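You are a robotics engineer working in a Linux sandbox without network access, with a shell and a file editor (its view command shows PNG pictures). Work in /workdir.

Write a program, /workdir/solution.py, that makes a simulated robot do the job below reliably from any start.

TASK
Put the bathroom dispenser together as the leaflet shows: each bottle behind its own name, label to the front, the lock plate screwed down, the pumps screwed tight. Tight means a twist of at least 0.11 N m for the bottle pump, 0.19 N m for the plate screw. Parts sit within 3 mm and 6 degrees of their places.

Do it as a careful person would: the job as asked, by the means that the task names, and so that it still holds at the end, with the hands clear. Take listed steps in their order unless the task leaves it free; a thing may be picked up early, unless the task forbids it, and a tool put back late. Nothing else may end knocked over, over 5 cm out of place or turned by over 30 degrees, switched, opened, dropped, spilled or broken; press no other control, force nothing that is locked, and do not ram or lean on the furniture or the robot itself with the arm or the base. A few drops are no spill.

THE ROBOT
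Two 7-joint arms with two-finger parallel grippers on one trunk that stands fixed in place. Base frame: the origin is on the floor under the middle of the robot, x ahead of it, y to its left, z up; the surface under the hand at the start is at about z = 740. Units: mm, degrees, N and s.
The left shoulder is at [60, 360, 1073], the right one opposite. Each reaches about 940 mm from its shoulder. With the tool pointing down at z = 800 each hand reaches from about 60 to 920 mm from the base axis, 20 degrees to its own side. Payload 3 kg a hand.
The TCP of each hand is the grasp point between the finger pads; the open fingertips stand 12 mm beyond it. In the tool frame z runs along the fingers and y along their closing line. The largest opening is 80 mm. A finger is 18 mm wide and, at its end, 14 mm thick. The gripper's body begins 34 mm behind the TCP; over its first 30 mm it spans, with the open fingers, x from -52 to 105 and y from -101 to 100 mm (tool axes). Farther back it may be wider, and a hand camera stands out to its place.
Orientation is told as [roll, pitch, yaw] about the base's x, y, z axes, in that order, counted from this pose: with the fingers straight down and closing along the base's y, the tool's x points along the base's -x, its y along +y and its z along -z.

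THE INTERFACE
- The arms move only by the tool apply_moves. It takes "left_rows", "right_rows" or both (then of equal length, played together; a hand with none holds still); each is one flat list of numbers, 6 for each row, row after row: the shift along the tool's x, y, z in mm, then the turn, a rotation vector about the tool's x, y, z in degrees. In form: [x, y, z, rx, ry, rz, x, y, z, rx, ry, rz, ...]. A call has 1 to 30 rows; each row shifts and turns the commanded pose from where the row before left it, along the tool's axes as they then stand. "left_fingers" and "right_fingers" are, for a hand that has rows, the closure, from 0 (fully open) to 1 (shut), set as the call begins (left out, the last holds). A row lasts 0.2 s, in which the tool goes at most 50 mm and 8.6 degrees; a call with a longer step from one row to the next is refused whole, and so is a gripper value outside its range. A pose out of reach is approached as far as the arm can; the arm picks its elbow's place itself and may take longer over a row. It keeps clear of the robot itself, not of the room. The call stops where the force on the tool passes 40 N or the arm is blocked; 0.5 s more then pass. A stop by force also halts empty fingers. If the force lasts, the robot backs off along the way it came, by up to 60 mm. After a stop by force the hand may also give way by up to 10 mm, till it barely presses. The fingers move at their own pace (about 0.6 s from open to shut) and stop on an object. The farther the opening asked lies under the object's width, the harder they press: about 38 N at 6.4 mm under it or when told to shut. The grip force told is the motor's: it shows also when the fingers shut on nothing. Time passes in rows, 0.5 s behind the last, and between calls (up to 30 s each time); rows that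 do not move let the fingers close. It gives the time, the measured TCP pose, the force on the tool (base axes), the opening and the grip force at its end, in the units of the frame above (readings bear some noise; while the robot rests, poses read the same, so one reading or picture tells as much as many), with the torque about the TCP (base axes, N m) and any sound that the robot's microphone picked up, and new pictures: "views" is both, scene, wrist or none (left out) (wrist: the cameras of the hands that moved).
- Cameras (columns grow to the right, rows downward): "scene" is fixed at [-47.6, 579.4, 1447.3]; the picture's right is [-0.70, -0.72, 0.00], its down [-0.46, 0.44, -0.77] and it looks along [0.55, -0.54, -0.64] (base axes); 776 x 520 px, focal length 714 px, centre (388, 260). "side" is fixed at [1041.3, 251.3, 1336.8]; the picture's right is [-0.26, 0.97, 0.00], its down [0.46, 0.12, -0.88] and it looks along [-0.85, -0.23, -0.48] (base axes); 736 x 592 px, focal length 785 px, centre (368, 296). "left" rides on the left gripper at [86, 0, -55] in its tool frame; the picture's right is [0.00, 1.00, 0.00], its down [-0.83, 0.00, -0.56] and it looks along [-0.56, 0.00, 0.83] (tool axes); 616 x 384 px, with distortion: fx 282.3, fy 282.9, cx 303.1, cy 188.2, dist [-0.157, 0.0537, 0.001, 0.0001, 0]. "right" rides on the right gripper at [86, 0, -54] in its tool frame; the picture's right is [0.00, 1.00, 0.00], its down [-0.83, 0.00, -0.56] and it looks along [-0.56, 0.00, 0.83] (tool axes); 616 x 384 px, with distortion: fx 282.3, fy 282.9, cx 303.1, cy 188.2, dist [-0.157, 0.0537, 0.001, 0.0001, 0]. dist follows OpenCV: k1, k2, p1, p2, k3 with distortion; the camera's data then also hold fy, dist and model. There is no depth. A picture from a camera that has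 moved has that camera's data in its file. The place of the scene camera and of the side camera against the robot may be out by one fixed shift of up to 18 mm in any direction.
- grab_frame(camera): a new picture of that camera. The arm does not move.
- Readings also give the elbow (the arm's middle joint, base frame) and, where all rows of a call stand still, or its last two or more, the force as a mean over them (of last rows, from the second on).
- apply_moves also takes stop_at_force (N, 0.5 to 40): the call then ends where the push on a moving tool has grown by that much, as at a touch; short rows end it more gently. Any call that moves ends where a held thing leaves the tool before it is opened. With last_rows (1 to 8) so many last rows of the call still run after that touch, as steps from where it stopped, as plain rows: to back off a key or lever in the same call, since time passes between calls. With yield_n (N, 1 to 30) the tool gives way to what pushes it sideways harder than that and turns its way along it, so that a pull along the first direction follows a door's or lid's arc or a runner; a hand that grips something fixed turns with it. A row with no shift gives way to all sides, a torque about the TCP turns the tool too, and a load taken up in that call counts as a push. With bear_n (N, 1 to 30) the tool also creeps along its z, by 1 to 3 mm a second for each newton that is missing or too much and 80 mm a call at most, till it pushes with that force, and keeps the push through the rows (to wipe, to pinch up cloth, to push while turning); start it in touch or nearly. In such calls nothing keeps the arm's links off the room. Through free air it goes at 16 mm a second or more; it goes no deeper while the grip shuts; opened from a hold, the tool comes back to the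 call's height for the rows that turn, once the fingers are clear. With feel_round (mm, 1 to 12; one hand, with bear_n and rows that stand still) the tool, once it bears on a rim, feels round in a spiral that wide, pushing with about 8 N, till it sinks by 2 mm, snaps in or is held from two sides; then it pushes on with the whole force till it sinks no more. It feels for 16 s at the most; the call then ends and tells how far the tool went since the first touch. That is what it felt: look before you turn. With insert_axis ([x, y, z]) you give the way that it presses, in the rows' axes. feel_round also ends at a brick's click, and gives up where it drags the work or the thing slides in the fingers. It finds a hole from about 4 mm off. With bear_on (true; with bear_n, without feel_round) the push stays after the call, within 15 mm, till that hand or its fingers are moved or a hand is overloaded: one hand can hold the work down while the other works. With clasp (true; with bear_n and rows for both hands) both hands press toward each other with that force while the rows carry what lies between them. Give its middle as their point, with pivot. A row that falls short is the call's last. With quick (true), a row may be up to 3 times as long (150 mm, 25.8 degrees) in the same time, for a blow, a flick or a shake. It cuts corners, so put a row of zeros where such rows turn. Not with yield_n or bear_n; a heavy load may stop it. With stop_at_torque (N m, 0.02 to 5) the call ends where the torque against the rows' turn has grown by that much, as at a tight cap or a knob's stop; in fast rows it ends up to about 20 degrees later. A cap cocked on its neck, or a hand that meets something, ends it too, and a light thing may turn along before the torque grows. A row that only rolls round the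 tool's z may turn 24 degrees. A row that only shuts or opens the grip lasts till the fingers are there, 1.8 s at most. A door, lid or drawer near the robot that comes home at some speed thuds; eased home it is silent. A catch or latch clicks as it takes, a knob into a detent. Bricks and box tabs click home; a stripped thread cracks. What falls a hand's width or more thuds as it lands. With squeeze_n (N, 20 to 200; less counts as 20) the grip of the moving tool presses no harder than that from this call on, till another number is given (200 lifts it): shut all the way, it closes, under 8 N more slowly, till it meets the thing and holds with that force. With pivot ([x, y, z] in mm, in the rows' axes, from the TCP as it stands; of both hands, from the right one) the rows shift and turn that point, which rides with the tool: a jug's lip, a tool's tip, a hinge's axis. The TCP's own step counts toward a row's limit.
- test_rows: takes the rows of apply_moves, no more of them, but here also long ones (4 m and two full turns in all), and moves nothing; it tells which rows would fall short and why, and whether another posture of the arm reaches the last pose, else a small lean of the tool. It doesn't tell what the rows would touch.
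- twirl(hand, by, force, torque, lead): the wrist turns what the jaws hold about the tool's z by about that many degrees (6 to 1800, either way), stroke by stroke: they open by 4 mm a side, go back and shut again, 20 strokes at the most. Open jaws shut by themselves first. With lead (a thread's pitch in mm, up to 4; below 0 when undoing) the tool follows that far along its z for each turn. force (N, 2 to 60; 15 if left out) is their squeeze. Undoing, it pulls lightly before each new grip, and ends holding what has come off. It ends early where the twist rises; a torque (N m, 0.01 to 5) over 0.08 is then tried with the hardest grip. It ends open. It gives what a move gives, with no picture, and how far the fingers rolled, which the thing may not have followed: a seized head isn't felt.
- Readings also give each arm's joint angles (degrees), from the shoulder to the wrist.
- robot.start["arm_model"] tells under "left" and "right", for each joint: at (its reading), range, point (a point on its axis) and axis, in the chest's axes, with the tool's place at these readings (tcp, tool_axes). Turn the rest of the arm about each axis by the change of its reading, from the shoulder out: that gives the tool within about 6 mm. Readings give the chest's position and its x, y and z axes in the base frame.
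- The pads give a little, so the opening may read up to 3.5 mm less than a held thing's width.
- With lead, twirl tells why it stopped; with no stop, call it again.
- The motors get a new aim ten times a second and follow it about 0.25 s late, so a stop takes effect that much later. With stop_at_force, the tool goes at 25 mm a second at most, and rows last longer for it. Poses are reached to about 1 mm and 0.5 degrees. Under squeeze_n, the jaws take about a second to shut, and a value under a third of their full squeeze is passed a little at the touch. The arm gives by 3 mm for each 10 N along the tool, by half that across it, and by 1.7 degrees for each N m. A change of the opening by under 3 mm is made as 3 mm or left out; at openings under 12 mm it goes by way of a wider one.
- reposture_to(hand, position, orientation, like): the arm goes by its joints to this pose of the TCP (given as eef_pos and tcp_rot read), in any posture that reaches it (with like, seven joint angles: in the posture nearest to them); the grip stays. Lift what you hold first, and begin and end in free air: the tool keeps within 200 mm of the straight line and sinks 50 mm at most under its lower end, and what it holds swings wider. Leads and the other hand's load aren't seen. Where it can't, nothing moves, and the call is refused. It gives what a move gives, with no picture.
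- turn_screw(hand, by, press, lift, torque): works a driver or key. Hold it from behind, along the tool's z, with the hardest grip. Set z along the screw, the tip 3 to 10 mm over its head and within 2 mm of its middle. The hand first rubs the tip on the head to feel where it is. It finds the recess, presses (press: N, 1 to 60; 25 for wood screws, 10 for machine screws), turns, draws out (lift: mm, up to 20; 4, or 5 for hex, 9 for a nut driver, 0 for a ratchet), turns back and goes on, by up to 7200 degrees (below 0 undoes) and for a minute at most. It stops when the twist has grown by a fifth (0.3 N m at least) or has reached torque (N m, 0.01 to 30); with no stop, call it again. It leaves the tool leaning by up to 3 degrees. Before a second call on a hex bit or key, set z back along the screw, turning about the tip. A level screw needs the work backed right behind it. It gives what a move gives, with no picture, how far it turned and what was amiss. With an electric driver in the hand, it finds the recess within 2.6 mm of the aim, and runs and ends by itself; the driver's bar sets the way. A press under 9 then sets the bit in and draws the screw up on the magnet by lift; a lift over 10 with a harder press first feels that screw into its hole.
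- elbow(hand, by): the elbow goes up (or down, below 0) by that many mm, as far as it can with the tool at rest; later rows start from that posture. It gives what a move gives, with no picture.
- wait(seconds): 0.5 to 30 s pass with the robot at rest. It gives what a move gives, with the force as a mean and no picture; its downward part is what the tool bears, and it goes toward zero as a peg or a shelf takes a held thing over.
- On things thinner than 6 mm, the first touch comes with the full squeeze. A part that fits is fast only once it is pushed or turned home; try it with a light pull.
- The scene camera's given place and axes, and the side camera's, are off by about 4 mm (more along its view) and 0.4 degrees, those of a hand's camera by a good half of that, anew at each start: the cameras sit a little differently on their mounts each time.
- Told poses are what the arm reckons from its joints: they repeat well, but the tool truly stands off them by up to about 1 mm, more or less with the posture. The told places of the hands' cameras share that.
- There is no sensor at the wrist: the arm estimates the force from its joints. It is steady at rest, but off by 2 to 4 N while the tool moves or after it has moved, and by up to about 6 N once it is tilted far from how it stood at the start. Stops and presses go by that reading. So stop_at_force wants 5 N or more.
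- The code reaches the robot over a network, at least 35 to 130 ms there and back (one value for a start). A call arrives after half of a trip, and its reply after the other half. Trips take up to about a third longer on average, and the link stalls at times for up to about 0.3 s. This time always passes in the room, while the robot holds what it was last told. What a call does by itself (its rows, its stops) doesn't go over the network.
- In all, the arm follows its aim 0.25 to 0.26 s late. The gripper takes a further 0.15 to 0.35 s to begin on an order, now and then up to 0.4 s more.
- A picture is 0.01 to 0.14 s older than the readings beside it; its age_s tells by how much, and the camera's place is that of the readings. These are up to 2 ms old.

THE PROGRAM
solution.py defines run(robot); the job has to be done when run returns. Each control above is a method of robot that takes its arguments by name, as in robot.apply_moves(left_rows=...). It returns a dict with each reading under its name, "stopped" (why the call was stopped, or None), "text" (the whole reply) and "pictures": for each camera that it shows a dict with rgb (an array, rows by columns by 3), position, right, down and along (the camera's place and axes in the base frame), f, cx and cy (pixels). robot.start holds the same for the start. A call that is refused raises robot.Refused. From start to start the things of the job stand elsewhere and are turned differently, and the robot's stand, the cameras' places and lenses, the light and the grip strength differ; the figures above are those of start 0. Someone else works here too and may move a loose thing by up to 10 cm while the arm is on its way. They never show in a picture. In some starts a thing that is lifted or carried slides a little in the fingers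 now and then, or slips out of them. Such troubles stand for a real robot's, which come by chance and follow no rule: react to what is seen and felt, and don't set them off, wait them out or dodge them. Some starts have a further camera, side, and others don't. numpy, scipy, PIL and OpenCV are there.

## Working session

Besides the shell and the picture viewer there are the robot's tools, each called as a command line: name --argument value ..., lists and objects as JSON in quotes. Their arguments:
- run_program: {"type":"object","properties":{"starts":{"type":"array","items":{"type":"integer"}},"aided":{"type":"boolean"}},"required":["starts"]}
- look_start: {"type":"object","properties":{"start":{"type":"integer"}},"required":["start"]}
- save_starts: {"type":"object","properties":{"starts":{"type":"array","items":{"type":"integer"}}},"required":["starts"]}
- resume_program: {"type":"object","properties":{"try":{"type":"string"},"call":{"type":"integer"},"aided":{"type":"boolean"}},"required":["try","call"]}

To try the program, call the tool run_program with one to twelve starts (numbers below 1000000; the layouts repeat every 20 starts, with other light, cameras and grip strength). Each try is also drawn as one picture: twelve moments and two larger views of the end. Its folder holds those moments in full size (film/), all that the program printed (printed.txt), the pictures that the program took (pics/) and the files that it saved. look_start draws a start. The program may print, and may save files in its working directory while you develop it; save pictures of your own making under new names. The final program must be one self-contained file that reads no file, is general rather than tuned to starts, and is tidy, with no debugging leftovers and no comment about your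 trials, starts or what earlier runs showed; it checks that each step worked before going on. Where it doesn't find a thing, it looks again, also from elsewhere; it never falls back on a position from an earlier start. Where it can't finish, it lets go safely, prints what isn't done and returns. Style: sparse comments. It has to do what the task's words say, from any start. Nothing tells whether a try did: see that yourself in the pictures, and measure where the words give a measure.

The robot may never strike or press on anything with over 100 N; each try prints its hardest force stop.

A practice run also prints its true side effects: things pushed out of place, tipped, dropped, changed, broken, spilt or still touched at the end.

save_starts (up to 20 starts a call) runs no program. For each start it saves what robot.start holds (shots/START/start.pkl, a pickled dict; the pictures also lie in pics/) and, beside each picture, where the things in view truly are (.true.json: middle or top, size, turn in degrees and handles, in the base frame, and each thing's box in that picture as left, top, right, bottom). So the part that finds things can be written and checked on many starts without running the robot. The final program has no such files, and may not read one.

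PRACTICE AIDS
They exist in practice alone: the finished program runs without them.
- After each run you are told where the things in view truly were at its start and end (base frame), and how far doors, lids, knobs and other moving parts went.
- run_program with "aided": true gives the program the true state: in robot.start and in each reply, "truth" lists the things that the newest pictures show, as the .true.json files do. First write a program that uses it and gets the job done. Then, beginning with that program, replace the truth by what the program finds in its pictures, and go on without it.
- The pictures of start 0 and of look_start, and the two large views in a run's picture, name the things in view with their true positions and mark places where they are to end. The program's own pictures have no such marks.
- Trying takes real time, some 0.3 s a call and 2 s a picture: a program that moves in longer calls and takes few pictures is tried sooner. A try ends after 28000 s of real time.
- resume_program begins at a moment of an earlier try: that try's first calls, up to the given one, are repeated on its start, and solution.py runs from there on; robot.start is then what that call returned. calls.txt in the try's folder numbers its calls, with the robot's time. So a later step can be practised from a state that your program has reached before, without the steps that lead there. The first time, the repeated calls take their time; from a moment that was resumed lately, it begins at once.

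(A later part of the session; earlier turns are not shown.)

```bash
cd /workdir; n=$(grep -n "===== put in the right screw" runs/075_start124/log.txt | head -1 | cut -d: -f1); sed -n "$n,+215p" runs/075_start124/log.txt | grep -v "settle\|sink -> False\| view \|is_caught\|stopped in row.*changed" | cut -c1-150
```

```text
 326 ===== put in the right screw call 181
 326 # start_screw  call 181
 326   plan screw ('3.47', 'right', 'yaw -180') 0.1s
 326   plan screw ('0.74', 'right', 'yaw -146 z4 lean-0 open20') 0.0s
 326 # find screw call 181
 334   fit screw      m0.91 v51 [277.9  85.5 769.9] yaw 0.4 tilt 0.0 d [-0.6  1.5  0. ] 0.0  | err  -0.1   0.5  -0.1 tyaw 0 tilt 0
 334 # fetch screw  call 185
 334   plan screw ('3.77', 'right', 'yaw -180') 0.3s
 338 # pick screw  call 186
 346   fit screw      m0.84 v52 [279.   86.2 769.9] yaw 0.4 tilt 0.0 d [1.1 0.7 0. ] 0.0  | err   1.0   1.2  -0.1 tyaw 0 tilt 0
 349   fit screw      m0.89 v53 [277.8  85.4 769.9] yaw 0.4 tilt 0.0 d [-1.1 -0.7  0. ] 0.0  | err  -0.2   0.4  -0.1 tyaw 0 tilt 0
 355   shut w 8.1
 355   close_on -> None r [278.4  86.4 778.8] [0.0, -0.1, -179.6] F [0.9, 0.1, 0.9] Tz -0.03 w 8.1
 356 # hover   call 198
 356   low way [277.9  85.5 869.9] [405.  -87.5 869.9] [405.  -87.5 942.9] [ 465.6 -122.5  942.9] [ 465.6 -122.5  918.9]
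 360    >> heard: thud
 360    >> stopped in row 21 (right hand): the held thing left the tool; the commanded pose is now the measured one
 360 PRINT Could not put in the right screw: the right arm was stopped: stopped in row 21 (right hand): the held thing left the tool; the commanded po
 370 # find holder call 208
 373   fit holder     m0.99 v54 [463.4  -0.2 749.9] yaw 0.2 tilt 0.0 d [0.2 0.1 0. ] 0.2  | err   0.4  -0.2   1.9 tyaw 0 tilt 0
 388 # spot screw   call 217
 388   fit screw      m0.20 v55,56,57 [ 463.  -124.3  885.6] yaw 0.6 tilt 0.0 d [-1.9 -1.8  0. ] 0.0  | err  65.0 -39.3 124.6 tyaw -8 tilt 78
 388   area screw      m0.42 v55,56,57 [396.2 -85.4 765.9] yaw 0 tilt 0 | err  -1.8  -0.4   4.9 tyaw -8 tilt 78
 388   area screw      m0.91 v55,56,57 [391.3 -84.  755.1] yaw 170 tilt 78 | err   1.0  -0.4   0.5 tyaw -8 tilt 78
 396   area screw      m0.94 v58 [391.3 -83.5 755.1] yaw 170 tilt 78 | err   1.0   0.1   0.5 tyaw -8 tilt 78
 396 ===== put in the right screw call 219
 396 # start_screw  call 219
 396   plan screw None 0.0s
 396   plan screw ('0.74', 'right', 'yaw -146 z4 lean-0 open20') 0.0s
 396 # find screw call 219
 407   area screw      m0.93 v59 [256.  203.3 755.1] yaw -146 tilt 78 | err  -0.5   0.7   0.5 tyaw 177 tilt 78
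 407 # fetch screw  call 222
 407   plan screw ('5.20', 'right', 'yaw 34 z4 lean-0 open20') 0.1s
 413 # pick screw  call 223
 419   area screw      m1.00 v60 [257.5 203.8 755.1] yaw -146 tilt 78 | err   1.0   1.2   0.5 tyaw 177 tilt 78
 421   area screw      m0.91 v61 [257.5 203.8 755.1] yaw -146 tilt 78 | err   1.0   1.2   0.5 tyaw 177 tilt 78
 428   shut w 8.1
 428   close_on -> None r [255.7 202.9 764.6] [0.1, 12.1, 34.3] F [-0.5, 0.1, -0.7] Tz -0.17 w 8.1
 429 # hover   call 235
 429   low way [255.7 202.8 889.8] [457.6 129.1 936.9] [457.6 129.1 979.9] [457.6 129.1 979.9] [457.6 129.1 913.8]
 438   fit lock plate m1.00 v62 [462.8  -0.4 871.9] yaw 0.7 tilt 0.0 d [-0.7  0.1  0. ] 0.1  | err   0.8   0.6  -0.6 tyaw 1 tilt 0
 442   fit lock plate m0.98 v63 [462.9  -0.4 871.9] yaw 0.8 tilt 0.0 d [0.1 0.  0. ] 0.0  | err   0.9   0.6  -0.6 tyaw 1 tilt 0
 448   sink -> True r [457.7 121.1 897.2] [70.7, 90.0, -168.6] F [-1.9, 1.8, 2.6] Tz -0.09 w 8.1
 448   lower -> 0.4 r [457.7 121.1 897.2] [70.7, 90.0, -168.6] F [-1.9, 1.8, 2.6] Tz -0.09 w 8.1
 451   fit screw hole m0.91 v64 [461.2 121.8 876.9] yaw 0.0 tilt 0.0 d [-0.   0.2  0. ] 0.0  | err   1.2  -1.2 -14.6 tyaw -135 tilt 2
 451   fit screw's he m1.00 v64 [461.3 122.5 898.1] yaw 0.0 tilt 0.0 d [-0.2  0.6  0. ] 0.0  
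 455   fit screw hole m1.00 v65 [461.5 121.7 876.9] yaw 0.0 tilt 0.0 d [ 0.3 -0.2  0. ] 0.0  | err   1.5  -0.3 -14.6 tyaw -135 tilt 2
 455   fit screw's he m1.00 v65 [461.3 121.6 898.1] yaw 0.0 tilt 0.0 d [-0. -0.  0.] 0.0  
 461   sink -> True r [457.9 128.5 892. ] [108.2, 90.0, -131.1] F [-0.1, 1.5, 1.3] Tz -0.24 w 8.1
 461   lower -> 2.1 r [457.9 128.5 892. ] [108.2, 90.0, -131.1] F [-0.1, 1.5, 1.3] Tz -0.24 w 8.1
 467    >> the right tool went since the first touch: [0.6, -0.2, -2.6]
 467    >> stopped in row 2 (right hand): it sank and bears again, or is held from two sides; the commanded pose is now the measured one
 468   sink -> True r [458.2 128.2 889.2] [-119.9, 89.5, 1.4] F [1.2, 3.4, 2.4] Tz -0.43 w 8.3
 468   lower -> -0.7 r [458.2 128.2 889.2] [-119.9, 89.5, 1.4] F [1.2, 3.4, 2.4] Tz -0.43 w 8.3
 468 # withdraw  call 265
 472 ===== put in the right screw call 268
 472 # start_screw  call 268
 472   plan screw None 0.0s
 472   plan screw ('0.73', 'left', 'yaw -59') 0.1s
 472 # find screw call 268
 484   fit screw      m0.84 v66 [460.4 123.2 885. ] yaw -58.7 tilt 0.5 d [-2.2  2.   0. ] 0.0  | err  -0.6   1.2  -1.0 tyaw -147 tilt 0
 484 # fetch screw  call 272
 484   plan screw ('1.48', 'left', 'yaw -59') 0.5s
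 484 # pick screw  call 272
 488   fit screw      m0.75 v67 [461.8 121.7 885. ] yaw -58.7 tilt 0.5 d [ 1.4 -1.5  0. ] 0.0  | err   0.8  -0.3  -1.0 tyaw -147 tilt 0
 490   fit screw      m0.73 v68 [461.7 121.2 885. ] yaw -58.7 tilt 0.5 d [-0.1 -0.5  0. ] 0.0  | err   0.7  -0.8  -1.0 tyaw -147 tilt 0
 493   shut w 8.1
 493   close_on -> None l [461.4 121.2 893.8] [0.8, -0.5, -58.5] F [1.9, 0.0, -0.1] Tz 0.05 w 8.1
 502 # hover   call 287
 506   fit lock plate m0.22 v69 [464.3   1.1 871.9] yaw -1.3 tilt 0.0 d [1.1 1.5 0. ] 2.1  | err   8.3   0.1  -0.6 tyaw -1 tilt 0
 508   fit lock plate m0.13 v70 [466.7   0.6 871.9] yaw -1.9 tilt 0.0 d [3.5 0.9 0. ] 2.7  | err  10.7  -0.4  -0.6 tyaw -1 tilt 0
 508   fit lock plate m0.92 v70 [455.9   1.  871.9] yaw -0.3 tilt 0.0 d [-7.2  1.3  0. ] 1.0  | err  -0.1  -0.0  -0.6 tyaw -1 tilt 0
 512   sink -> True l [ 455.6 -113.5  900.9] [-0.2, 0.2, -30.3] F [2.6, 1.6, -1.3] Tz -0.01 w 8.1
 512   lower -> -1.0 l [ 455.6 -113.5  900.9] [-0.2, 0.2, -30.3] F [2.6, 1.6, -1.3] Tz -0.01 w 8.1
 517   fit screw hole m1.00 v71 [ 455.6 -121.1  876.9] yaw 0.0 tilt 0.0 d [ 0.2 -0.1  0. ] 0.0  | err   3.6  -1.1 -14.6 tyaw -146 tilt 5
 517   fit screw's he m0.88 v71 [ 454.3 -121.1  898.1] yaw 0.0 tilt 0.0 d [-0.9  0.4  0. ] 0.0  
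 518   fit screw hole m1.00 v72 [ 455.2 -121.   876.9] yaw 0.0 tilt 0.0 d [-0.4  0.2  0. ] 0.0  | err   1.2  -1.0 -14.6 tyaw -146 tilt 5
 518   fit screw's he m0.81 v72 [ 455.7 -121.3  898. ] yaw 0.0 tilt 0.0 d [ 0.1 -0.   0. ] 0.0  
 522   fit screw hole m1.00 v73 [ 455.  -120.7  876.9] yaw 0.0 tilt 0.0 d [-0.2  0.2  0. ] 0.0  | err   2.0  -0.7 -14.6 tyaw -146 tilt 5
 522   fit screw's he m0.88 v73 [ 454.6 -121.   897.7] yaw 0.0 tilt 0.0 d [-0.1  0.   0. ] 0.0  
 527   sink -> True l [ 456.3 -121.5  900.4] [-0.2, 0.2, -30.3] F [1.4, 1.0, 0.8] Tz 0.14 w 7.8
 532   fit screw hole m1.00 v74 [ 455.4 -121.   876.9] yaw 0.0 tilt 0.0 d [ 0.4 -0.3  0. ] 0.0  | err   2.4  -2.0 -14.6 tyaw -145 tilt 6
 532   fit screw's he m0.80 v74 [ 455.1 -120.4  898.1] yaw 0.0 tilt 0.0 d [ 0.3 -0.3  0. ] 0.0  
 536   fit screw hole m1.00 v75 [ 455.4 -120.9  876.9] yaw 0.0 tilt 0.0 d [-0.1  0.1  0. ] 0.0  | err   2.4  -0.9 -14.6 tyaw -145 tilt 6
 536   fit screw's he m0.93 v75 [ 455.5 -121.4  898.1] yaw 0.0 tilt 0.0 d [ 0. -0.  0.] 0.0  
 540   fit screw hole m1.00 v76 [ 455.2 -120.9  876.9] yaw 0.0 tilt 0.0 d [-0.2  0.   0. ] 0.0  | err   2.2  -1.9 -14.6 tyaw -146 tilt 6
 540   fit screw's he m0.80 v76 [ 454.9 -120.5  897.9] yaw 0.0 tilt 0.0 d [-0.2  0.2  0. ] 0.0  
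 547   sink -> True l [ 456.9 -122.   900.3] [0.0, 0.0, -30.0] F [3.0, 0.5, -1.2] Tz 0.02 w 7.8
 552   fit screw hole m1.00 v77 [ 455.2 -121.   876.9] yaw 0.0 tilt 0.0 d [ 0.  -0.1  0. ] 0.0  | err   2.2  -2.0 -14.6 tyaw -146 tilt 8
 552   fit screw's he m0.87 v77 [ 455.8 -120.6  898.2] yaw 0.0 tilt 0.0 d [ 0.5 -0.4  0. ] 0.0  
 554   fit screw hole m1.00 v78 [ 455.4 -120.8  876.9] yaw 0.0 tilt 0.0 d [0.2 0.2 0. ] 0.0  | err   3.4  -1.8 -14.6 tyaw -145 tilt 8
 554   fit screw's he m0.80 v78 [ 455.  -121.   898.1] yaw 0.0 tilt 0.0 d [-0.1  0.   0. ] 0.0  
 561   fit screw hole m0.93 v79 [ 455.  -121.   876.9] yaw 0.0 tilt 0.0 d [-0.4 -0.2  0. ] 0.0  | err   2.0  -2.0 -14.6 tyaw -145 tilt 9
 561   fit screw's he m0.80 v79 [ 455.6 -120.9  897.9] yaw 0.0 tilt 0.0 d [ 0.2 -0.2  0. ] 0.0  
 565   fit screw hole m0.92 v80 [ 455.3 -120.9  876.9] yaw 0.0 tilt 0.0 d [0.2 0.2 0. ] 0.0  | err   3.3  -1.9 -14.6 tyaw -145 tilt 9
 565   fit screw's he m0.73 v80 [ 454.9 -120.6  897.8] yaw 0.0 tilt 0.0 d [ 0.1 -0.   0. ] 0.0  
 575   fit screw hole m1.00 v81 [ 455.2 -121.   876.9] yaw 0.0 tilt 0.0 d [-0.1 -0.1  0. ] 0.0  | err   3.2  -3.0 -14.6 tyaw -145 tilt 11
 575   fit screw's he m0.80 v81 [ 455.6 -120.3  897.4] yaw 0.0 tilt 0.0 d [ 0.3 -0.2  0. ] 0.0  
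 579   fit screw hole m0.92 v82 [ 455.5 -121.   876.9] yaw 0.0 tilt 0.0 d [ 0.4 -0.   0. ] 0.0  | err   3.5  -2.0 -14.6 tyaw -145 tilt 11
 579   fit screw's he m0.73 v82 [ 455.5 -121.   898. ] yaw 0.0 tilt 0.0 d [-0. -0.  0.] 0.0  
 584 PRINT Could not put in the right screw: the screw does not find the hole in the plate.
 594 # find_load call 389
 595 # find holder call 390
 603   fit holder     m0.99 v84 [457.7   2.3 749.9] yaw 0.0 tilt 0.0 d [-5.8  2.5  0. ] 0.2  | err   0.7   0.3   1.9 tyaw 0 tilt 0
 603 ===== put in the right screw call 393
 603 # start_screw  call 393
 603   plan screw None 0.0s
 603 # find screw call 393
 603 # find holder call 393
 605   fit holder     m0.96 v85 [457.9   2.6 749.9] yaw -0.0 tilt 0.0 d [0.3 0.3 0. ] 0.0  | err   0.9   0.6   1.9 tyaw 0 tilt 0
 605 # find lock plate call 395
 608   fit lock plate m0.39 v86 [453.6   0.4 871.9] yaw 1.1 tilt 0.0 d [ 3.  -3.4  0. ] 1.6  | err  -2.4  -0.6  -0.6 tyaw -1 tilt 0
 608   fit lock plate m0.95 v86 [457.1   0.6 871.9] yaw -0.6 tilt 0.0 d [ 6.5 -3.2  0. ] 0.1  | err   1.1  -0.4  -0.6 tyaw -1 tilt 0
 608 # true_plate  call 397
 620   shut w 43.7
 620 # withdraw  call 405
 622 # find lock plate call 408
 626   fit lock plate m0.95 v87 [458.5   1.1 871.9] yaw 0.0 tilt 0.0 d [ 0.6 -1.5  0. ] 0.1  | err   1.5   0.1  -0.6 tyaw 0 tilt 0
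 626 # fetch screw  call 410
 626 # hover   call 410
 634   fit lock plate m0.97 v88 [456.7   1.1 871.9] yaw 0.4 tilt 0.0 d [-1.8  0.   0. ] 0.3  | err  -0.3   0.1  -0.6 tyaw 0 tilt 0
 636   fit lock plate m0.98 v89 [456.7   1.4 871.9] yaw 0.3 tilt 0.0 d [0.  0.3 0. ] 0.1  | err  -0.3   0.4  -0.6 tyaw 0 tilt 0
 640   sink -> True l [ 457.8 -112.2  899.9] [0.0, 0.1, -29.7] F [1.3, 0.1, -0.8] Tz -0.13 w 7.8
 640   lower -> -1.0 l [ 457.8 -112.2  899.9] [0.0, 0.1, -29.7] F [1.3, 0.1, -0.8] Tz -0.13 w 7.8
```

```bash
cd /workdir; n=$(grep -n "===== take the lock plate" runs/075_start130/log.txt | head -1 | cut -d: -f1); sed -n "$n,+62p" runs/075_start130/log.txt | grep -v "settle\|sink -> False\|is_caught\|stopped in row.*changed" | cut -c1-150
```

```text
 228 ===== take the lock plate call 118
 228 # take_plate call 118
 228 # find lock plate call 118
 230  view 38 right [437.  -37.9 932.6] [-0.1, 18.0, 30.1] q [  5  14  36 123  -6  64  14] elb [ 197 -300 1364]
 230   fit lock plate m1.00 v38 [407.3 -50.1 761.8] yaw 0.1 tilt 0.0 d [-0.6 -0.4  0. ] 0.0  | err  -0.7  -0.1   0.3 tyaw 0 tilt 0
 230   plan lock plate ('0.79', 'right', 'yaw 90') 0.1s
 230 # fetch lock plate  call 120
 230   plan lock plate ('0.79', 'right', 'yaw 90') 0.1s
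 230 # pick lock plate  call 120
 235  view 39 right [407.6 -49.9 930.3] [-0.4, 0.0, 90.1] q [  1  -1  41 143   1  37 -49] elb [ 114 -305 1390]
 235   fit lock plate m1.00 v39 [407.4 -50.1 761.8] yaw 0.1 tilt 0.0 d [0.1 0.  0. ] 0.0  | err  -0.6  -0.1   0.3 tyaw 0 tilt 0
 237  view 40 right [406.9 -49.7 790.7] [0.1, 0.0, 90.1] q [  9  24  28 141 -32  20 -25] elb [ 246 -292 1333]
 237   fit lock plate m0.99 v40 [407.2 -49.6 761.8] yaw 0.1 tilt 0.0 d [-0.2  0.5  0. ] 0.0  | err  -0.8   0.4   0.3 tyaw 0 tilt 0
 242   shut w 43.7
 242   close_on -> None r [407.  -49.4 771.6] [0.1, 0.0, 90.1] F [-1.6, -1.6, 9.0] Tz 0.08 w 43.7
 243 ===== seat the shower gel bottle call 129
 243 # seat_bottle shower gel bottle call 129
 243 # find holder call 129
 246    >> stopped in row 11 (right hand): the held thing left the tool; the commanded pose is now the measured one
 246 PRINT Could not seat the shower gel bottle: the right arm was stopped: stopped in row 11 (right hand): the held thing left the tool; the commande
 257 # find holder call 140
 261  view 41 right [451.2 -52.3 931.7] [-0.2, -13.9, 0.1] q [-55 -10  96 144   0  24  41] elb [  92 -263 1383]
 261   fit holder     m0.81 v41 [512.2 -49.8 749.8] yaw 0.1 tilt 0.0 d [-0.4 -0.1  0. ] 0.0  | err  -0.8   0.2   1.8 tyaw 0 tilt 0
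 268  view 42 right [ 448.7 -298.5  962.8] [0.2, 18.1, 0.2] q [-24  -9  32 142   8  64   2] elb [  98 -329 1396]
 274  view 43 right [ 499.6 -301.   949. ] [-0.1, -13.9, -179.9] q [ -15    0   22  136    2   58 -174] elb [ 140 -349 1389]
 278  view 44 right [ 418.7 -380.3  949. ] [0.1, -14.0, 90.0] q [ -28  -21   21  159   30   47 -120] elb [  37 -314 1395]
 278 # spot lock plate   call 150
 278   fit lock plate m0.31 v42,43,44 [ 455.5 -315.9  761.8] yaw 6.6 tilt 0.0 d [ 2.1 -1.9  0. ] 0.6  | err  -0.5  -1.9   7.3 tyaw 6 tilt 167
 278   fit lock plate m0.50 v42,43,44 [ 455.  -313.   749.8] yaw 6.4 tilt 0.0 d [-1.3  1.   0. ] 0.4  | err  -1.0   1.0  -4.7 tyaw 6 tilt 167
 278   fit lock plate m0.99 v42,43,44 [ 454.2 -313.6  754.3] yaw 6.6 tilt 12.5 d [ 0.8  0.4 -7.5] 12.5  | err  -1.3   0.5  -0.3 tyaw 6 tilt 167
 286  view 45 right [ 470.8 -290.4  931.4] [0.1, 17.8, 60.2] q [-40  -5  54 143 -11  53 -39] elb [ 119 -322 1392]
 286   fit lock plate m1.00 v45 [ 454.2 -313.5  754.3] yaw 6.6 tilt 12.5 d [0.  0.1 0. ] 0.0  | err  -1.2   0.5  -0.3 tyaw 6 tilt 167
 286 ===== take the lock plate call 152
 286 # take_plate call 152
 286 # find lock plate call 152
 288  view 46 right [ 470.8 -290.4  931.4] [0.1, 17.8, 60.2] q [-40  -5  54 143 -11  53 -39] elb [ 119 -322 1392]
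 288   fit lock plate m1.00 v46 [ 454.2 -313.5  754.3] yaw 6.6 tilt 12.5 d [-0.  0.  0.] 0.0  | err  -1.2   0.6  -0.3 tyaw 6 tilt 167
 288   plan lock plate None 0.0s
 288 # shift lock plate  call 154
 288 # fetch lock plate  call 154
 288   plan lock plate None 0.0s
 288 # shift lock plate  call 154
 288   plan lock plate None 0.0s
 288 # sweep lock plate  call 154
 288 # push lock plate   call 154
 313  view 47 right [ 502.6 -361.3  932.7] [0.1, -20.0, 135.2] q [ -37    3   33  136   13   58 -148] elb [ 154 -376 1385]
 313   fit lock plate m0.98 v47 [ 454.4 -313.6  754.3] yaw 6.6 tilt 12.5 d [ 0.2 -0.1  0. ] 0.0  | err  -1.1   0.4  -0.3 tyaw 6 tilt 167
 327 # find lock plate call 167
 330  view 48 right [ 473.3 -363.   931.6] [-0.3, -14.0, 120.0] q [ -43   -7   40  147   22   49 -140] elb [ 112 -337 1395]
 330   fit lock plate m0.08 v48 [ 437.4 -292.7  754.3] yaw 5.6 tilt 12.5 d [1.  2.3 0. ] 1.0  | err -12.0  16.4  -1.3 tyaw 6 tilt 166
 330   fit lock plate m1.00 v48 [ 449.  -308.9  754.3] yaw 6.2 tilt 12.5 d [ 12.6 -13.9   0. ] 0.4  | err  -0.4   0.2  -1.3 tyaw 6 tilt 166
 330   plan lock plate None 0.0s
 330 PRINT Could not take the lock plate: no hand can get at the lock plate.
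 341 # find holder call 178
 345  view 49 right [523.6 -46.6 930.2] [-0.1, 0.1, -150.2] q [ -17   20   52  124  -22   46 -160] elb [ 230 -343 1351]
 345   fit holder     m0.80 v49 [511.8 -50.2 749.8] yaw 0.2 tilt 0.0 d [-0.3 -0.4  0. ] 0.1  | err  -1.2  -0.2   1.8 tyaw 0 tilt 0
```

```bash
cd /workdir; wc -l dev/src/*.py; cat dev/mk.sh; cat dev/e21.py
```

```text
   108 dev/src/a_head.py
   230 dev/src/b_arm.py
   360 dev/src/c_shapes.py
   376 dev/src/d_vision.py
   184 dev/src/dbg.py
   619 dev/src/e_hands.py
   255 dev/src/f_finder.py
   855 dev/src/g_job.py
     9 dev/src/h_run.py
  2996 total
#!/bin/bash
# builds solution.py: sources, then the given extra files
cd /workdir; cat dev/src/[a-z]_*.py "$@" > solution.py; python3 -m py_compile solution.py && wc -l solution.py
UNTIL = None
def run(robot):
    job = make_job(robot)
    if UNTIL:
        pend = Job.pending
        Job.pending = lambda self: itertools.takewhile(lambda e: not e[0].startswith(UNTIL), pend(self))
    job.assemble()
    left = [name for name, _ in job.pending()]
    if left: print("Not done:", left[0], len(left)); job.give_up()
TRIES = 8
```

```bash
cd /workdir; cat dev/src/g_job.py | sed -n 1,520p
```

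```text
# ---------------------------------------------------------------- moving things

APPROACH = 130.0
STEEP, FLAT_HAND = 58.0, 105.0
Plan = namedtuple("Plan", "cost hand grasp")


def anything(hand, grasp):
    return 0.0


def turned(seat):
    """A seat for a round thing, at all yaws."""
    return [Thing(None, compose(seat.local, upright((0, 0, 0), yaw)), carrier=seat.carrier) for yaw in range(0, 360, 30)]


def room_at(spot, cloud, enough):
    return np.linalg.norm((cloud - spot)[:, :2], axis=1).min(initial=enough)


def room_between(given, taken):
    """The gap between two hands while a thing passes from one grasp to the other."""
    shapes = [Thing(gripper(round(opening)), backed(given.pose, back))
              for opening, back in ((given.width, 0), (given.opening, 0), (given.opening, 40))]
    obstacles = Obstacles(shapes)
    return min(obstacles.clearance(gripper(taken.opening), backed(taken.pose, back)) for back in (0, 30, 60))


class Mover(Finder):
    """Chooses hands and grasps, and takes things up. A purpose tells what it costs to go on with a hand and a grasp."""

    def to_seats(self, thing, seats, tilt=None, only=None):
        """With a tilt, rough grasps will do too, as long as the hand ends up leaning no more than that."""
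        obstacles = self.scene.obstacles(thing)

        def purpose(hand, grasp):
            if only not in (None, hand) or grasp.rough and not tilt:
                return np.inf
            poses = [raised(compose(seat.pose, grasp.pose), 4 * grasp.rough) for seat in seats]
            poses = [pose for pose in poses if -pose[1][2, 2] > np.cos(np.radians(tilt or 90))]
            awkward = [4 * ramp(R[2, 2], -0.5, 0) for _, R in poses]
            return (hand.ease(poses, [grasp] * len(poses), obstacles) + awkward).min(initial=np.inf)

        return purpose

    def to_hands(self, wanted):
        def purpose(hand, grasp):
            gap = max((room_between(grasp, end) for end in wanted.get(hand.other, ())), default=0)
            return 3 * ramp(-gap, -12, -4) if gap > 4 else np.inf

        return purpose

    def plan(self, thing, purpose, start=None, grasps=None):
        """The easiest hand and grasp for a purpose, or None."""
        ghost, obstacles = Thing(thing.model, start or thing.pose), self.scene.obstacles(thing)
        grasps = [grasp for grasp in grasps or self.scene.grasps(ghost) if -grip_on(ghost, grasp)[1][2, 2] > 0.5]
        tools, itself, best = [grip_on(ghost, grasp) for grasp in grasps], Obstacles([ghost]), Plan(np.inf, None, None)
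        for hand in self.hands:
            if not hand.load:
                costs = hand.ease(tools, grasps, obstacles) + [grasp.cost for grasp in grasps]
                for i in np.argsort(costs):
                    if costs[i] < best.cost and itself.clearance(gripper(grasps[i].opening), tools[i]) > 1:
                        best = min(best, Plan(costs[i] + purpose(hand, grasps[i]), hand, grasps[i]), key=lambda plan: plan.cost)
        return best if best.hand else None

    def take(self, thing, plan):
        if not plan:
            for hand in self.hands:
                hand.misses.clear()
            raise Trouble(f"no hand can get at the {thing.name}")
        plan.hand.other.park()
        plan.hand.pick(thing, plan.grasp)
        return plan.hand

    def free_spots(self, thing, lying):
        """Groups of seats on open parts of the board, the nearest and roomiest first."""
        model, obstacles = thing.model, self.scene.obstacles(thing)
        tall = obstacles.cloud[obstacles.cloud[:, 2] > self.scene.floor + 45]
        stances = [(tilt, height) for tilt, height, _ in model.stances
                   if (tilt[2, 2] < 0.7) == lying and abs(height + (model.corners @ tilt[2]).min()) < 3]
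        if lying:
            stances = [(spin(swing_between(Z, tilt[:, 2])) @ spin(Z * -thing.roll), height) for tilt, height in stances[:1]]
        pitch, overhang = 45, 0
        if model is PLATE:
            stances, pitch, overhang = [(LEVEL, REST_HEIGHT)], 30, 40
        spots = carry(self.board.pose, lattice(range(-90, 91, pitch), range(-270, 271, pitch), 0))
        for spot in sorted(spots, key=lambda spot: norm((spot - thing.middle)[:2]) - 8 * room_at(spot, tall, 120)):
            turns = [(spin(Z * yaw) @ self.board.R @ tilt, height) for yaw in range(0, 360, 45) for tilt, height in stances]
            seats = [Thing(model, (at_height(spot - R @ model.middle, self.scene.floor + height), R)) for R, height in turns]
            seats = [seat for seat in seats if self.scene.on_board(seat.corners, overhang).all()
                     and obstacles.clearance(model, raised(seat.pose, 10)) > 8]
            if seats:
                yield seats

    def open_spot(self, elbow_room=0):
        """A point of bare board near its middle, and this far from tall things."""
        cloud = self.scene.obstacles().cloud
        tall = cloud[cloud[:, 2] > self.scene.floor + 45]
        spots = carry(self.board.pose, lattice(np.linspace(-60, 90, 6), np.arange(-240, 241, 30), 0))
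        rooms = vec(*(room_at(spot, cloud, 70) + room_at(spot, tall, elbow_room) for spot in spots))
        return spots[np.argmin(np.linalg.norm(spots - self.board.p, axis=1) - 8 * rooms)]

    def set_down(self, hand, seats):
        thing, seat = hand.load, hand.easiest(seats)
        if seat.carrier:
            return hand.put_in(seat, 15 - thing.model.corners[:, 2].min(), 4)
        hand.other.park()
        hand.bring(raised(hand.holding_at(seat.pose), 25))
        if hand.lower(seat.pose) > 8 and not seat.lies:
            raise Trouble(f"the {thing.name} does not come to stand on the board")
        hand.leave(None)
        thing.pose, thing.found = seat.pose, not seat.lies and thing is not self.plate
        hand.withdraw(min(80, hand.width + 18))

    def put_aside(self, hand):
        """Leaves a hand's load where it is safe."""
        thing = hand.load
        holes = [turned(seat) for seat in self.seats(thing) if thing in self.pumps + self.screws and self.is_free(seat, thing)]
        for stops in itertools.chain(holes, self.free_spots(thing, False), self.free_spots(thing, True)):
            if np.isfinite(self.to_seats(thing, stops, FLAT_HAND if stops[0].carrier else STEEP)(hand, hand.hold)):
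                return self.set_down(hand, stops)
        raise Trouble(f"there is no room to put the {thing.name} down")

    def stand_up(self, thing, stops, tilt):
        self.set_down(self.fetch(thing, self.to_seats(thing, stops, tilt)), stops)
        self.find(thing)

    def rough_grasps(self, thing):
        """The most promising ways to get hold of a thing at all."""
        grasps = self.scene.grasps(thing) + list(self.scene.snatches(thing) if thing.tipped else thing.model.makeshifts)
        obstacles, tools = self.scene.obstacles(thing), [grip_on(thing, grasp) for grasp in grasps]
        costs = np.min([hand.ease(tools, grasps, obstacles) for hand in self.hands], axis=0) + [grasp.cost for grasp in grasps]
        grasps = [grasps[i] for i in np.argsort(costs)[:50] if np.isfinite(costs[i])]
        return [self.scene.centred(thing, grasp, obstacles) if grasp.start else grasp for grasp in grasps]

    def shift(self, thing, purpose):
        """Moves a thing to where it can be taken up for a purpose."""
        grasps, options = self.rough_grasps(thing), []
        for stops in itertools.islice(self.free_spots(thing, thing.tipped), 14 if grasps else 0):
            for stop in stops:
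                onward = self.plan(thing, purpose, stop.pose)
                if onward:
                    options.append((onward.cost + norm(stop.p - thing.p) / 300, stop))
        best = None
        for cost, stop in sorted(options, key=lambda option: option[0]):
            plan = (not best or cost < best[0] - 2) and self.plan(thing, self.to_seats(thing, [stop], STEEP), grasps=grasps)
            if plan and (not best or cost + plan.cost < best[0]):
                best = cost + plan.cost, plan, stop
        if best:
            self.set_down(self.take(thing, best[1]), [best[2]])
            self.find(thing)

    def pushers(self, thing, way):
        """The costs of pushing a thing this way with the shut fingers, and the poses from which they start."""
        itself, ahead, ground = Obstacles([thing]), unit(way), thing.corners[:, 2].min()
        levels = (0.8,) if thing in self.screws else (2, REST_HEIGHT + 3)
        for turn, lean, level, aside in itertools.product(SIDES, (0, 20, -20, 40, -40, 52, -52), levels, (0, -6, 6)):
            point = at_height(thing.middle + aside * np.cross(Z, ahead), ground + level)
            p, R = fingertips_at(point, pointing(heading(way) + turn, lean))
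            backs = (back for back in range(0, 200, 4) if itself.clearance(gripper(0), (p - back * ahead, R)) > 3)
            back = next(backs, 0)
            if back:
                yield abs(lean) / 20 + level / 10 + abs(aside) / 5, (p - back * ahead, R)

    def haul(self, plate):
        """Drags the plate lengthwise toward the open, left part of the board. Returns whether that could be done."""
        obstacles, ahead = self.scene.obstacles(plate), unit(at_height(plate.R[:, 1] * np.sign(plate.R[1, 1]), 0))

        def way_with(grasp):
            p, R = grip_on(plate, grasp)
            for way in np.outer(range(5, 206, 5), ahead):
                if (obstacles.clearance(gripper(grasp.opening), (p + way + 3 * Z, R)) < 3
                        or obstacles.clearance(PLATE, (plate.p + way + 18 * Z, plate.R)) < -2
                        or not self.scene.on_board((plate.middle + way + 100 * ahead)[None])):
                    break
            return way - 5 * ahead

        def purpose(hand, grasp):
            (p, R), way = grip_on(plate, grasp), way_with(grasp)
            return 20 - norm(way) / 10 + hand.ease([(p + way + 3 * Z, R)], [grasp], obstacles)[0] if norm(way) > 9 else np.inf

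        plan = self.plan(plate, purpose, grasps=PLATE_GRIPS)
        if plan:
            goal = plate.p + way_with(plan.grasp) + 3 * Z, plate.R
            hand = self.take(plate, plan)
            hand.sink(hand.holding_at(goal), 15)
            hand.leave(None)
            hand.withdraw(plan.grasp.opening)
            plate.found = False
            self.find(plate)
        return bool(plan)

    def sweep(self, thing, purpose, grasps=None):
        """Pushes a hemmed-in thing along the board to where there is more room."""
        if thing is self.plate and self.haul(thing):
            return
        scene, obstacles, shut = self.scene, self.scene.obstacles(thing), Grasp(None, 0, 0)
        tall = obstacles.cloud[obstacles.cloud[:, 2] > scene.floor + 45]
        least = min(0, obstacles.clearance(thing.model, raised(thing.pose, 2)) - 1.5)
        lengthwise = unit(at_height(thing.R[:, 2] + 1e-6, 0))
        options = []
        for ahead in (lengthwise, -lengthwise, *ring(0 * Z, 1, 16) @ self.holder.R.T):
            for length in range(10, 251, 10):
                end = Thing(thing.model, raised((thing.p + length * ahead, thing.R), 2))
                gap = obstacles.clearance(thing.model, end.pose)
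                if gap < least or scene.on_board(end.corners, -8).mean() < scene.on_board(thing.corners, -8).mean():
                    break
                if length in (30, 60, 100, 160, 250):
                    stuck = not self.plan(thing, purpose, (thing.p + length * ahead, thing.R), grasps)
                    options.append((length / 60 - room_at(end.middle, tall, 120) / 20 - gap / 10 + 7 * stuck, length * ahead))
        best = np.inf, None, None, None
        for base, way in sorted(options, key=lambda option: option[0]):
            pushers = [(cost, (p, R)) for cost, (p, R) in (self.pushers(thing, way) if base < best[0] - 2 else ())
                       if all(obstacles.clearance(gripper(0), (p + share * way, R)) > 1.5 for share in np.linspace(0, 1, 9))]
            for hand in (hand for hand in self.hands if pushers and not hand.load):
                costs = base + vec(*(cost for cost, _ in pushers))
                for share in (0, 1):
                    costs += hand.ease([(p + share * way, R) for _, (p, R) in pushers], [shut] * len(pushers), obstacles) / 2
                best = min(best, (costs.min(), hand, pushers[costs.argmin()][1], way), key=lambda entry: entry[0])
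        if best[1]:
            best[1].push(thing, *best[2:])
            self.find(thing)

    def shed(self, hand):
        """Lets a screw that sits anyhow in the fingers down on an open part of the board."""
        screw, spot = hand.load, self.open_spot(170)
        tools = [(spot + Z * FINGERTIP, pointing(yaw)) for yaw in range(0, 360, 30)]
        costs = hand.ease([raised(tool, 1) for tool in tools], [Grasp(None, 30, 0)] * len(tools), self.scene.obstacles())
        tool = tools[np.argmin(costs)]
        hand.other.park()
        hand.bring(raised(tool, 22))
        hand.sink(raised(tool, 1), 8, 1.5)
        hand.leave(None)
        screw.pose, screw.found = upright(spot), False
        hand.withdraw(30)

    def gather(self, screw, _):
        """Gets a hemmed-in screw out into the open."""
        plan = self.plan(screw, anything, grasps=self.scene.pinches(screw))
        if not plan:
            self.sweep(screw, anything, self.scene.pinches(screw)[::13])
            plan = self.plan(screw, anything, grasps=self.scene.pinches(screw))
        self.shed(self.take(screw, plan))
        self.find(screw)

    def fetch(self, thing, purpose):
        """Takes a thing up for a purpose, first moving it to a better place if need be."""
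        if thing.held:
            if np.isfinite(purpose(thing.carrier, thing.carrier.hold)):
                return thing.carrier
            self.put_aside(thing.carrier)
            self.find(thing)
        plan = self.plan(thing, purpose)
        for help_out in (self.gather,) if thing in self.screws else (self.shift, self.sweep):
            if not plan:
                help_out(thing, purpose)
                plan = self.plan(thing, purpose)
        return self.take(thing, plan)

    def meeting(self, thing, grips):
        """The cost and the pose of the best place over the board for two hands to hold a thing by these grips."""
        scene, obstacles = self.scene, self.scene.obstacles(thing)
        axes = [grips[hand][1][:, 2] for hand in self.hands]
        middle = np.mean([grips[hand][0] for hand in self.hands], axis=0)
        level = Rotation.align_vectors([(0, 1, -1), (0, -1, -1)], axes)[0].as_matrix()
        poses, costs = [], []
        for x, y, yaw, lean in itertools.product((-75, -45, 0), (-60, 0, 60), (0, 25, -25), (0, 15, -15)):
            R = spin(Z * yaw) @ spin(X * lean) @ level
            p = vec(self.board.p[0] + x, y, 0) - R @ middle
            parts = [Thing(thing.model, (p, R))] + [Thing(gripper(60), compose((p, R), grip)) for grip in grips.values()]
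            lowest = min(part.corners[:, 2].min() for part in parts)
            for height in (25, 70, 120, scene.ceiling - scene.floor + 10):
                poses.append((p + Z * (scene.floor + height - lowest), R))
                costs.append((carry(poses[-1], thing.model.middle)[2] - scene.floor) / 10 + 3 * (x < -60))
        tools = [[backed(compose(pose, grips[hand]), back) for pose in poses] for hand in self.hands for back in (0, APPROACH)]
        _, rooms, knuckles = zip(*(self.hands[i // 2].postures(row) for i, row in enumerate(tools)))
        costs = np.where(np.min(rooms, axis=0) > 5, costs - np.min(rooms, axis=0).clip(0, 25), np.inf)
        for i in np.argsort(costs)[:np.isfinite(costs).sum()]:
            if (obstacles.clearance(thing.model, poses[i]) > 12
                    and all(obstacles.clearance(gripper(60), row[i]) > 20 for row in tools)
                    and all(obstacles.distance(row[i]) > WRIST_RADIUS + 20 for row in knuckles)):
                return costs[i], poses[i]
        return np.inf, None

    def hand_over(self, thing, grasps):
        """Passes a held thing to the other hand, which takes it by one of the grasps."""
        giver, taker = thing.carrier, thing.carrier.other
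        options = []
        for grasp in grasps:
            gap = room_between(giver.hold, grasp)
            cost, pose = self.meeting(thing, {giver: giver.hold.pose, taker: grasp.pose}) if gap > 3 else (np.inf, None)
            options.append((cost - min(gap, 15) + 5 * grasp.cost, grasp, pose))
        _, grasp, pose = min(options, key=lambda option: option[0])
        if not pose:
            raise Trouble(f"the {thing.name} can't be passed to the {taker.name} hand")

        def before(back):
            return backed(compose(thing.pose, grasp.pose), back)

        taker.park()
        giver.bring(giver.holding_at(pose))
        taker.reach(before(APPROACH), grasp.opening)
        for back in (60, 0):
            taker.check(thing)
            if taker.sink(before(back)):
                raise Trouble(f"the fingers met something on their way to the {thing.name}")
        taker.close_on(thing, grasp)
        giver.load = None
        giver.grip(giver.grasp.opening)
        giver.go(backed(giver.aim, APPROACH), step=20.0)
        giver.park()
        taker.feel_load()


# ---------------------------------------------------------------- the job

TRIES = 14
STROKE = 186.5
TOUCH_OFFSET = 0.8
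SCREW_TWIST, PUMP_TWIST = 0.3, 0.16


def turn_since(before, after, about):
    """How far the tool has turned clockwise, seen from above."""
    return about + wrap(swing_twist(before)[1] - swing_twist(after)[1] - about)


def seat_over(points, z):
    """The pose whose y axis runs from the last point to the first."""
    return upright(at_height(np.mean(points, axis=0), z), heading(points[0] - points[-1]) - 90)


class Job(Mover):

    def __init__(self, link):
        super().__init__(link)
        self.done, self.redone, self.driver_home = set(), Counter(), None
        self.screw_in, self.proud, self.pump_on, self.to_turn = {}, {}, {}, {}

    def seat_bottle(self, bottle):
        seat = self.holder.seat(0, self.pocket[bottle], POCKET_FLOOR)
        waiting = [other for other in self.bottles if other not in self.done and other is not bottle]
        for thing in (self.holder, *waiting, bottle):
            self.find(thing)
        if bottle.fallen:
            self.stand_up(bottle, sum(itertools.islice(self.free_spots(bottle, False), 4), []), STEEP)
        if not bottle.held:
            self.read_label(bottle)
        self.fetch(bottle, self.to_seats(bottle, [seat])).put_in(seat, POCKET_RIM - POCKET_FLOOR + 18, 18)
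        bottle.pose = seat.pose
        view = self.look_at_side(bottle, 0)
        if not self.scene.shows(bottle, [view]):
            raise Trouble(f"the {bottle.name} does not stand in its pocket")
        bottle.pose = seat.pose
        if self.faces(bottle, [view]).get(0, 1) < PRINTED / 2:
            self.labelled.discard(bottle)
            raise Trouble(f"the {bottle.name} does not show its label")
        self.done.add(bottle)

    def plate_seats(self):
        return [self.holder.seat(0, 0, POST_HEIGHT, yaw=yaw) for yaw in (0, 180)]

    @property
    def plate_can_wait(self):
        """Whether it lies where the middle bottle won't hem it in."""
        return self.plate.found and not self.plate.held and (self.plate.p - self.holder.p)[1] > 170

    def take_plate(self):
        """While the left hand has a bottle to seat, the right one takes the plate, or else it is laid out for later."""
        plate, seats = self.plate, self.plate_seats()
        self.find(plate)
        purpose = self.to_seats(plate, seats, only=self.right)
        if not (plate.held or self.plate_can_wait or self.plan(plate, purpose)):
            self.shift(plate, self.to_seats(plate, seats))
        if not self.plate_can_wait:
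            self.fetch(plate, purpose)

    def measure_tops(self):
        """Locates the holder by its posts. Returns the middles of the necks, in the holder's frame."""
        def tops():
            return ([self.holder.at(0, y, POST_HEIGHT) for y in POSTS],
                    [self.holder.at(0, y, POCKET_FLOOR + BOTTLE_HEIGHT) for y in POCKETS])

        self.find(self.holder)
        hand = self.looker(self.holder.p)
        view = hand.look_at(np.vstack(tops()), self.holder, distances=(200, 240))
        hand.check(self.holder, view)
        self.holder.pose = seat_over([centre_of(POST_TOP, top, view, "post") for top in tops()[0]], self.holder.p[2])
        return carry(inverse(self.holder.pose), [centre_of(MOUTH, top, view, "neck") for top in tops()[1]])

    def lay_plate(self):
        necks = self.measure_tops()
        self.find(self.plate)
        hand = self.fetch(self.plate, self.to_seats(self.plate, self.plate_seats()))
        seat = hand.easiest(self.plate_seats())
        over_necks = Thing(None, compose(seat_over(necks, POST_HEIGHT), (0 * Z, seat.local[1])), carrier=self.holder)
        height = necks[0][2] - POST_HEIGHT
        hand.hover(over_necks, height + 6)
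        for _ in range(3):
            view = hand.view()
            hand.check(self.plate, view)
            view.moving.clear()
            guess = min(carry(self.holder.pose, necks), key=lambda neck: norm(neck - view.eye[0]))
            error = centre_of(MOUTH, guess, view, "neck") - guess
            self.holder.pose = self.holder.p + error, self.holder.R
            hand.settle(raised(hand.holding_at(over_necks.pose), height + 6), self.plate.local[0])
            if norm(error) < 1.5:
                break
        hand.lower_in(raised(over_necks.pose, height - 9), 5, np.inf)
        if not hand.sink(raised(hand.holding_at(seat.pose), 6), 15, 3.0):
            hand.settle(raised(hand.holding_at(seat.pose), 6), self.plate.local[0])
        hand.lower_in(seat.pose, 7)
        hand.leave(self.holder)
        hand.withdraw(hand.grasp.opening)
        self.plate.pose = self.plate_seats()[0].pose
        if not self.confirm(self.plate):
            raise Trouble("the lock plate does not lie on its posts")
        self.done.add(self.plate)

    def spare(self, things, used, place):
        """The handiest of the things that are not used up."""
        def handiness(thing):
            plan = thing.found and not thing.held and self.plan(thing, anything)
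            away = norm((thing.p - place)[:2])
            return not thing.held, not thing.found, away > 10, not plan, thing.fallen, away + 50 * (plan.cost if plan else 0)

        return min((thing for thing in things if thing not in used.values()), key=handiness)

    def is_off_post(self, y, limit):
        """Whether the plate has been pushed off a post. A second look has to bear that out."""
        def is_off():
            return norm((self.plate.at(0, y, 0) - self.holder.at(0, y, 0))[:2]) > limit

        for thing in (self.holder, self.plate) if is_off() else ():
            self.find(thing)
        return is_off()

    def true_plate(self, y):
        """Pinches one end of the plate into line with its post."""
        tools = [compose(self.holder.pose, (vec(0, 0.9 * y, POST_HEIGHT + 10), pointing(yaw))) for yaw in (90, -90)]
        hand = min(self.hands, key=lambda hand: (bool(hand.load), norm(tools[0][0] - hand.shoulder)))
        tool = tools[np.argmax(hand.room(tools))]
        hand.other.park()
        hand.reach(raised(tool, 30), 76)
        hand.settle(raised(tool, 20))
        if hand.sink(tool):
            raise Trouble("the fingers met something on their way to the lock plate")
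        hand.grip(0, 30)
        hand.withdraw(60)
        self.plate.pose = self.plate_seats()[0].pose
        self.find(self.plate)

    def start_screw(self, y):
        """Stands a screw in a post. One that lies is first stood up in the post that a level hand gets at."""
        screw, post = self.spare(self.screws, self.screw_in, self.plate.at(0, y, 0)), y
        self.find(screw)
        if screw.carrier is not self.plate or abs(screw.local[0][1] - y) > 9:
            post = max(POSTS) if screw.fallen else y
            if self.is_off_post(post, 2.5):
                self.true_plate(post)
            seats = turned(self.plate.seat(0, post, PLATE_THICKNESS + SCREW_LOOSE))
            hand = self.fetch(screw, self.to_seats(screw, seats, FLAT_HAND))
            self.stand_screw(hand, hand.easiest(seats))
        if post == y:
            self.screw_in[y], self.proud[screw] = screw, np.inf

    def stand_screw(self, hand, seat):
        """Pecks for the plate's hole, since feeling round on its rim would tip the screw, then feels for the post's."""
        screw, depth = hand.load, SCREW_LENGTH - SCREW_LOOSE
        hand.hover(seat, depth + 7)
        self.gauge_screw(hand, raised((seat.p + 8 * unit(at_height(self.plate.p, seat.p[2]) - seat.p), seat.R), depth))
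        for aside in 0.8 * vec(0 * X, X, -X, Y, -Y):
            for look in range(4):
                hand.settle(raised(hand.holding_at(seat.pose), depth + 5), screw.local[0], 0.3)
                if look == 3 or not self.aim_screw(hand, seat.local[0][1]):
                    break
            goal = seat.p + aside, seat.R
            hand.settle(raised(hand.holding_at(goal), depth + 2), screw.local[0], 0.3)
            hand.sink(raised(hand.holding_at(goal), 3.5), 8, 1.5)
            if screw.p[2] < seat.p[2] + depth - 2:
                break
            hand.shift(Z * 6)
        else:
            raise Trouble("the screw does not find the hole in the plate")
        try:
            hand.lower_in(goal, 1.6, 6)
        except Trouble:
            if hand.load_slid or not hand.is_caught():
                raise
        hand.leave(self.plate)
        hand.withdraw(hand.grasp.opening)

    def gauge_screw(self, hand, beside):
        """Touches the plate beside the hole, which tells how far the screw stands out of the fingers."""
        hand.go(raised(hand.holding_at(beside), 6))
        gap = hand.lower(beside)
        hand.load.pose = raised(hand.load.pose, -gap)
        hand.shift(Z * 5)

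    def aim_screw(self, hand, y):
        """Locates the plate's hole and the held screw's recess. Returns whether the two have to be lined up anew."""
        screw, view, hole = hand.load, hand.view(), self.plate.at(0, y, PLATE_THICKNESS)
        with suppress(Trouble):
            self.plate.pose = self.plate.p + centre_of(HOLE, hole, view, "screw hole", SURE_MATCH) - hole, self.plate.R
        view.moving.clear()
        try:
            screw.pose = centre_of(HOLE, screw.p, view, "screw's head", 0.6), screw.R
            if screw.crosswise and abs(shank_offset(screw, view)) > 1.3:
                raise Trouble("the screw sits askew in the fingers")
        except Trouble:
            self.shed(hand)
            raise
        return norm((screw.p - self.plate.at(0, y, 0))[:2]) > 0.5

    def stroke_start(self, hand, screw):
        """The yaw from which the wrist can turn a whole stroke clockwise."""
        return hand.yaw_for(screw.p, hand.WRIST_MID) + STROKE / 2
```

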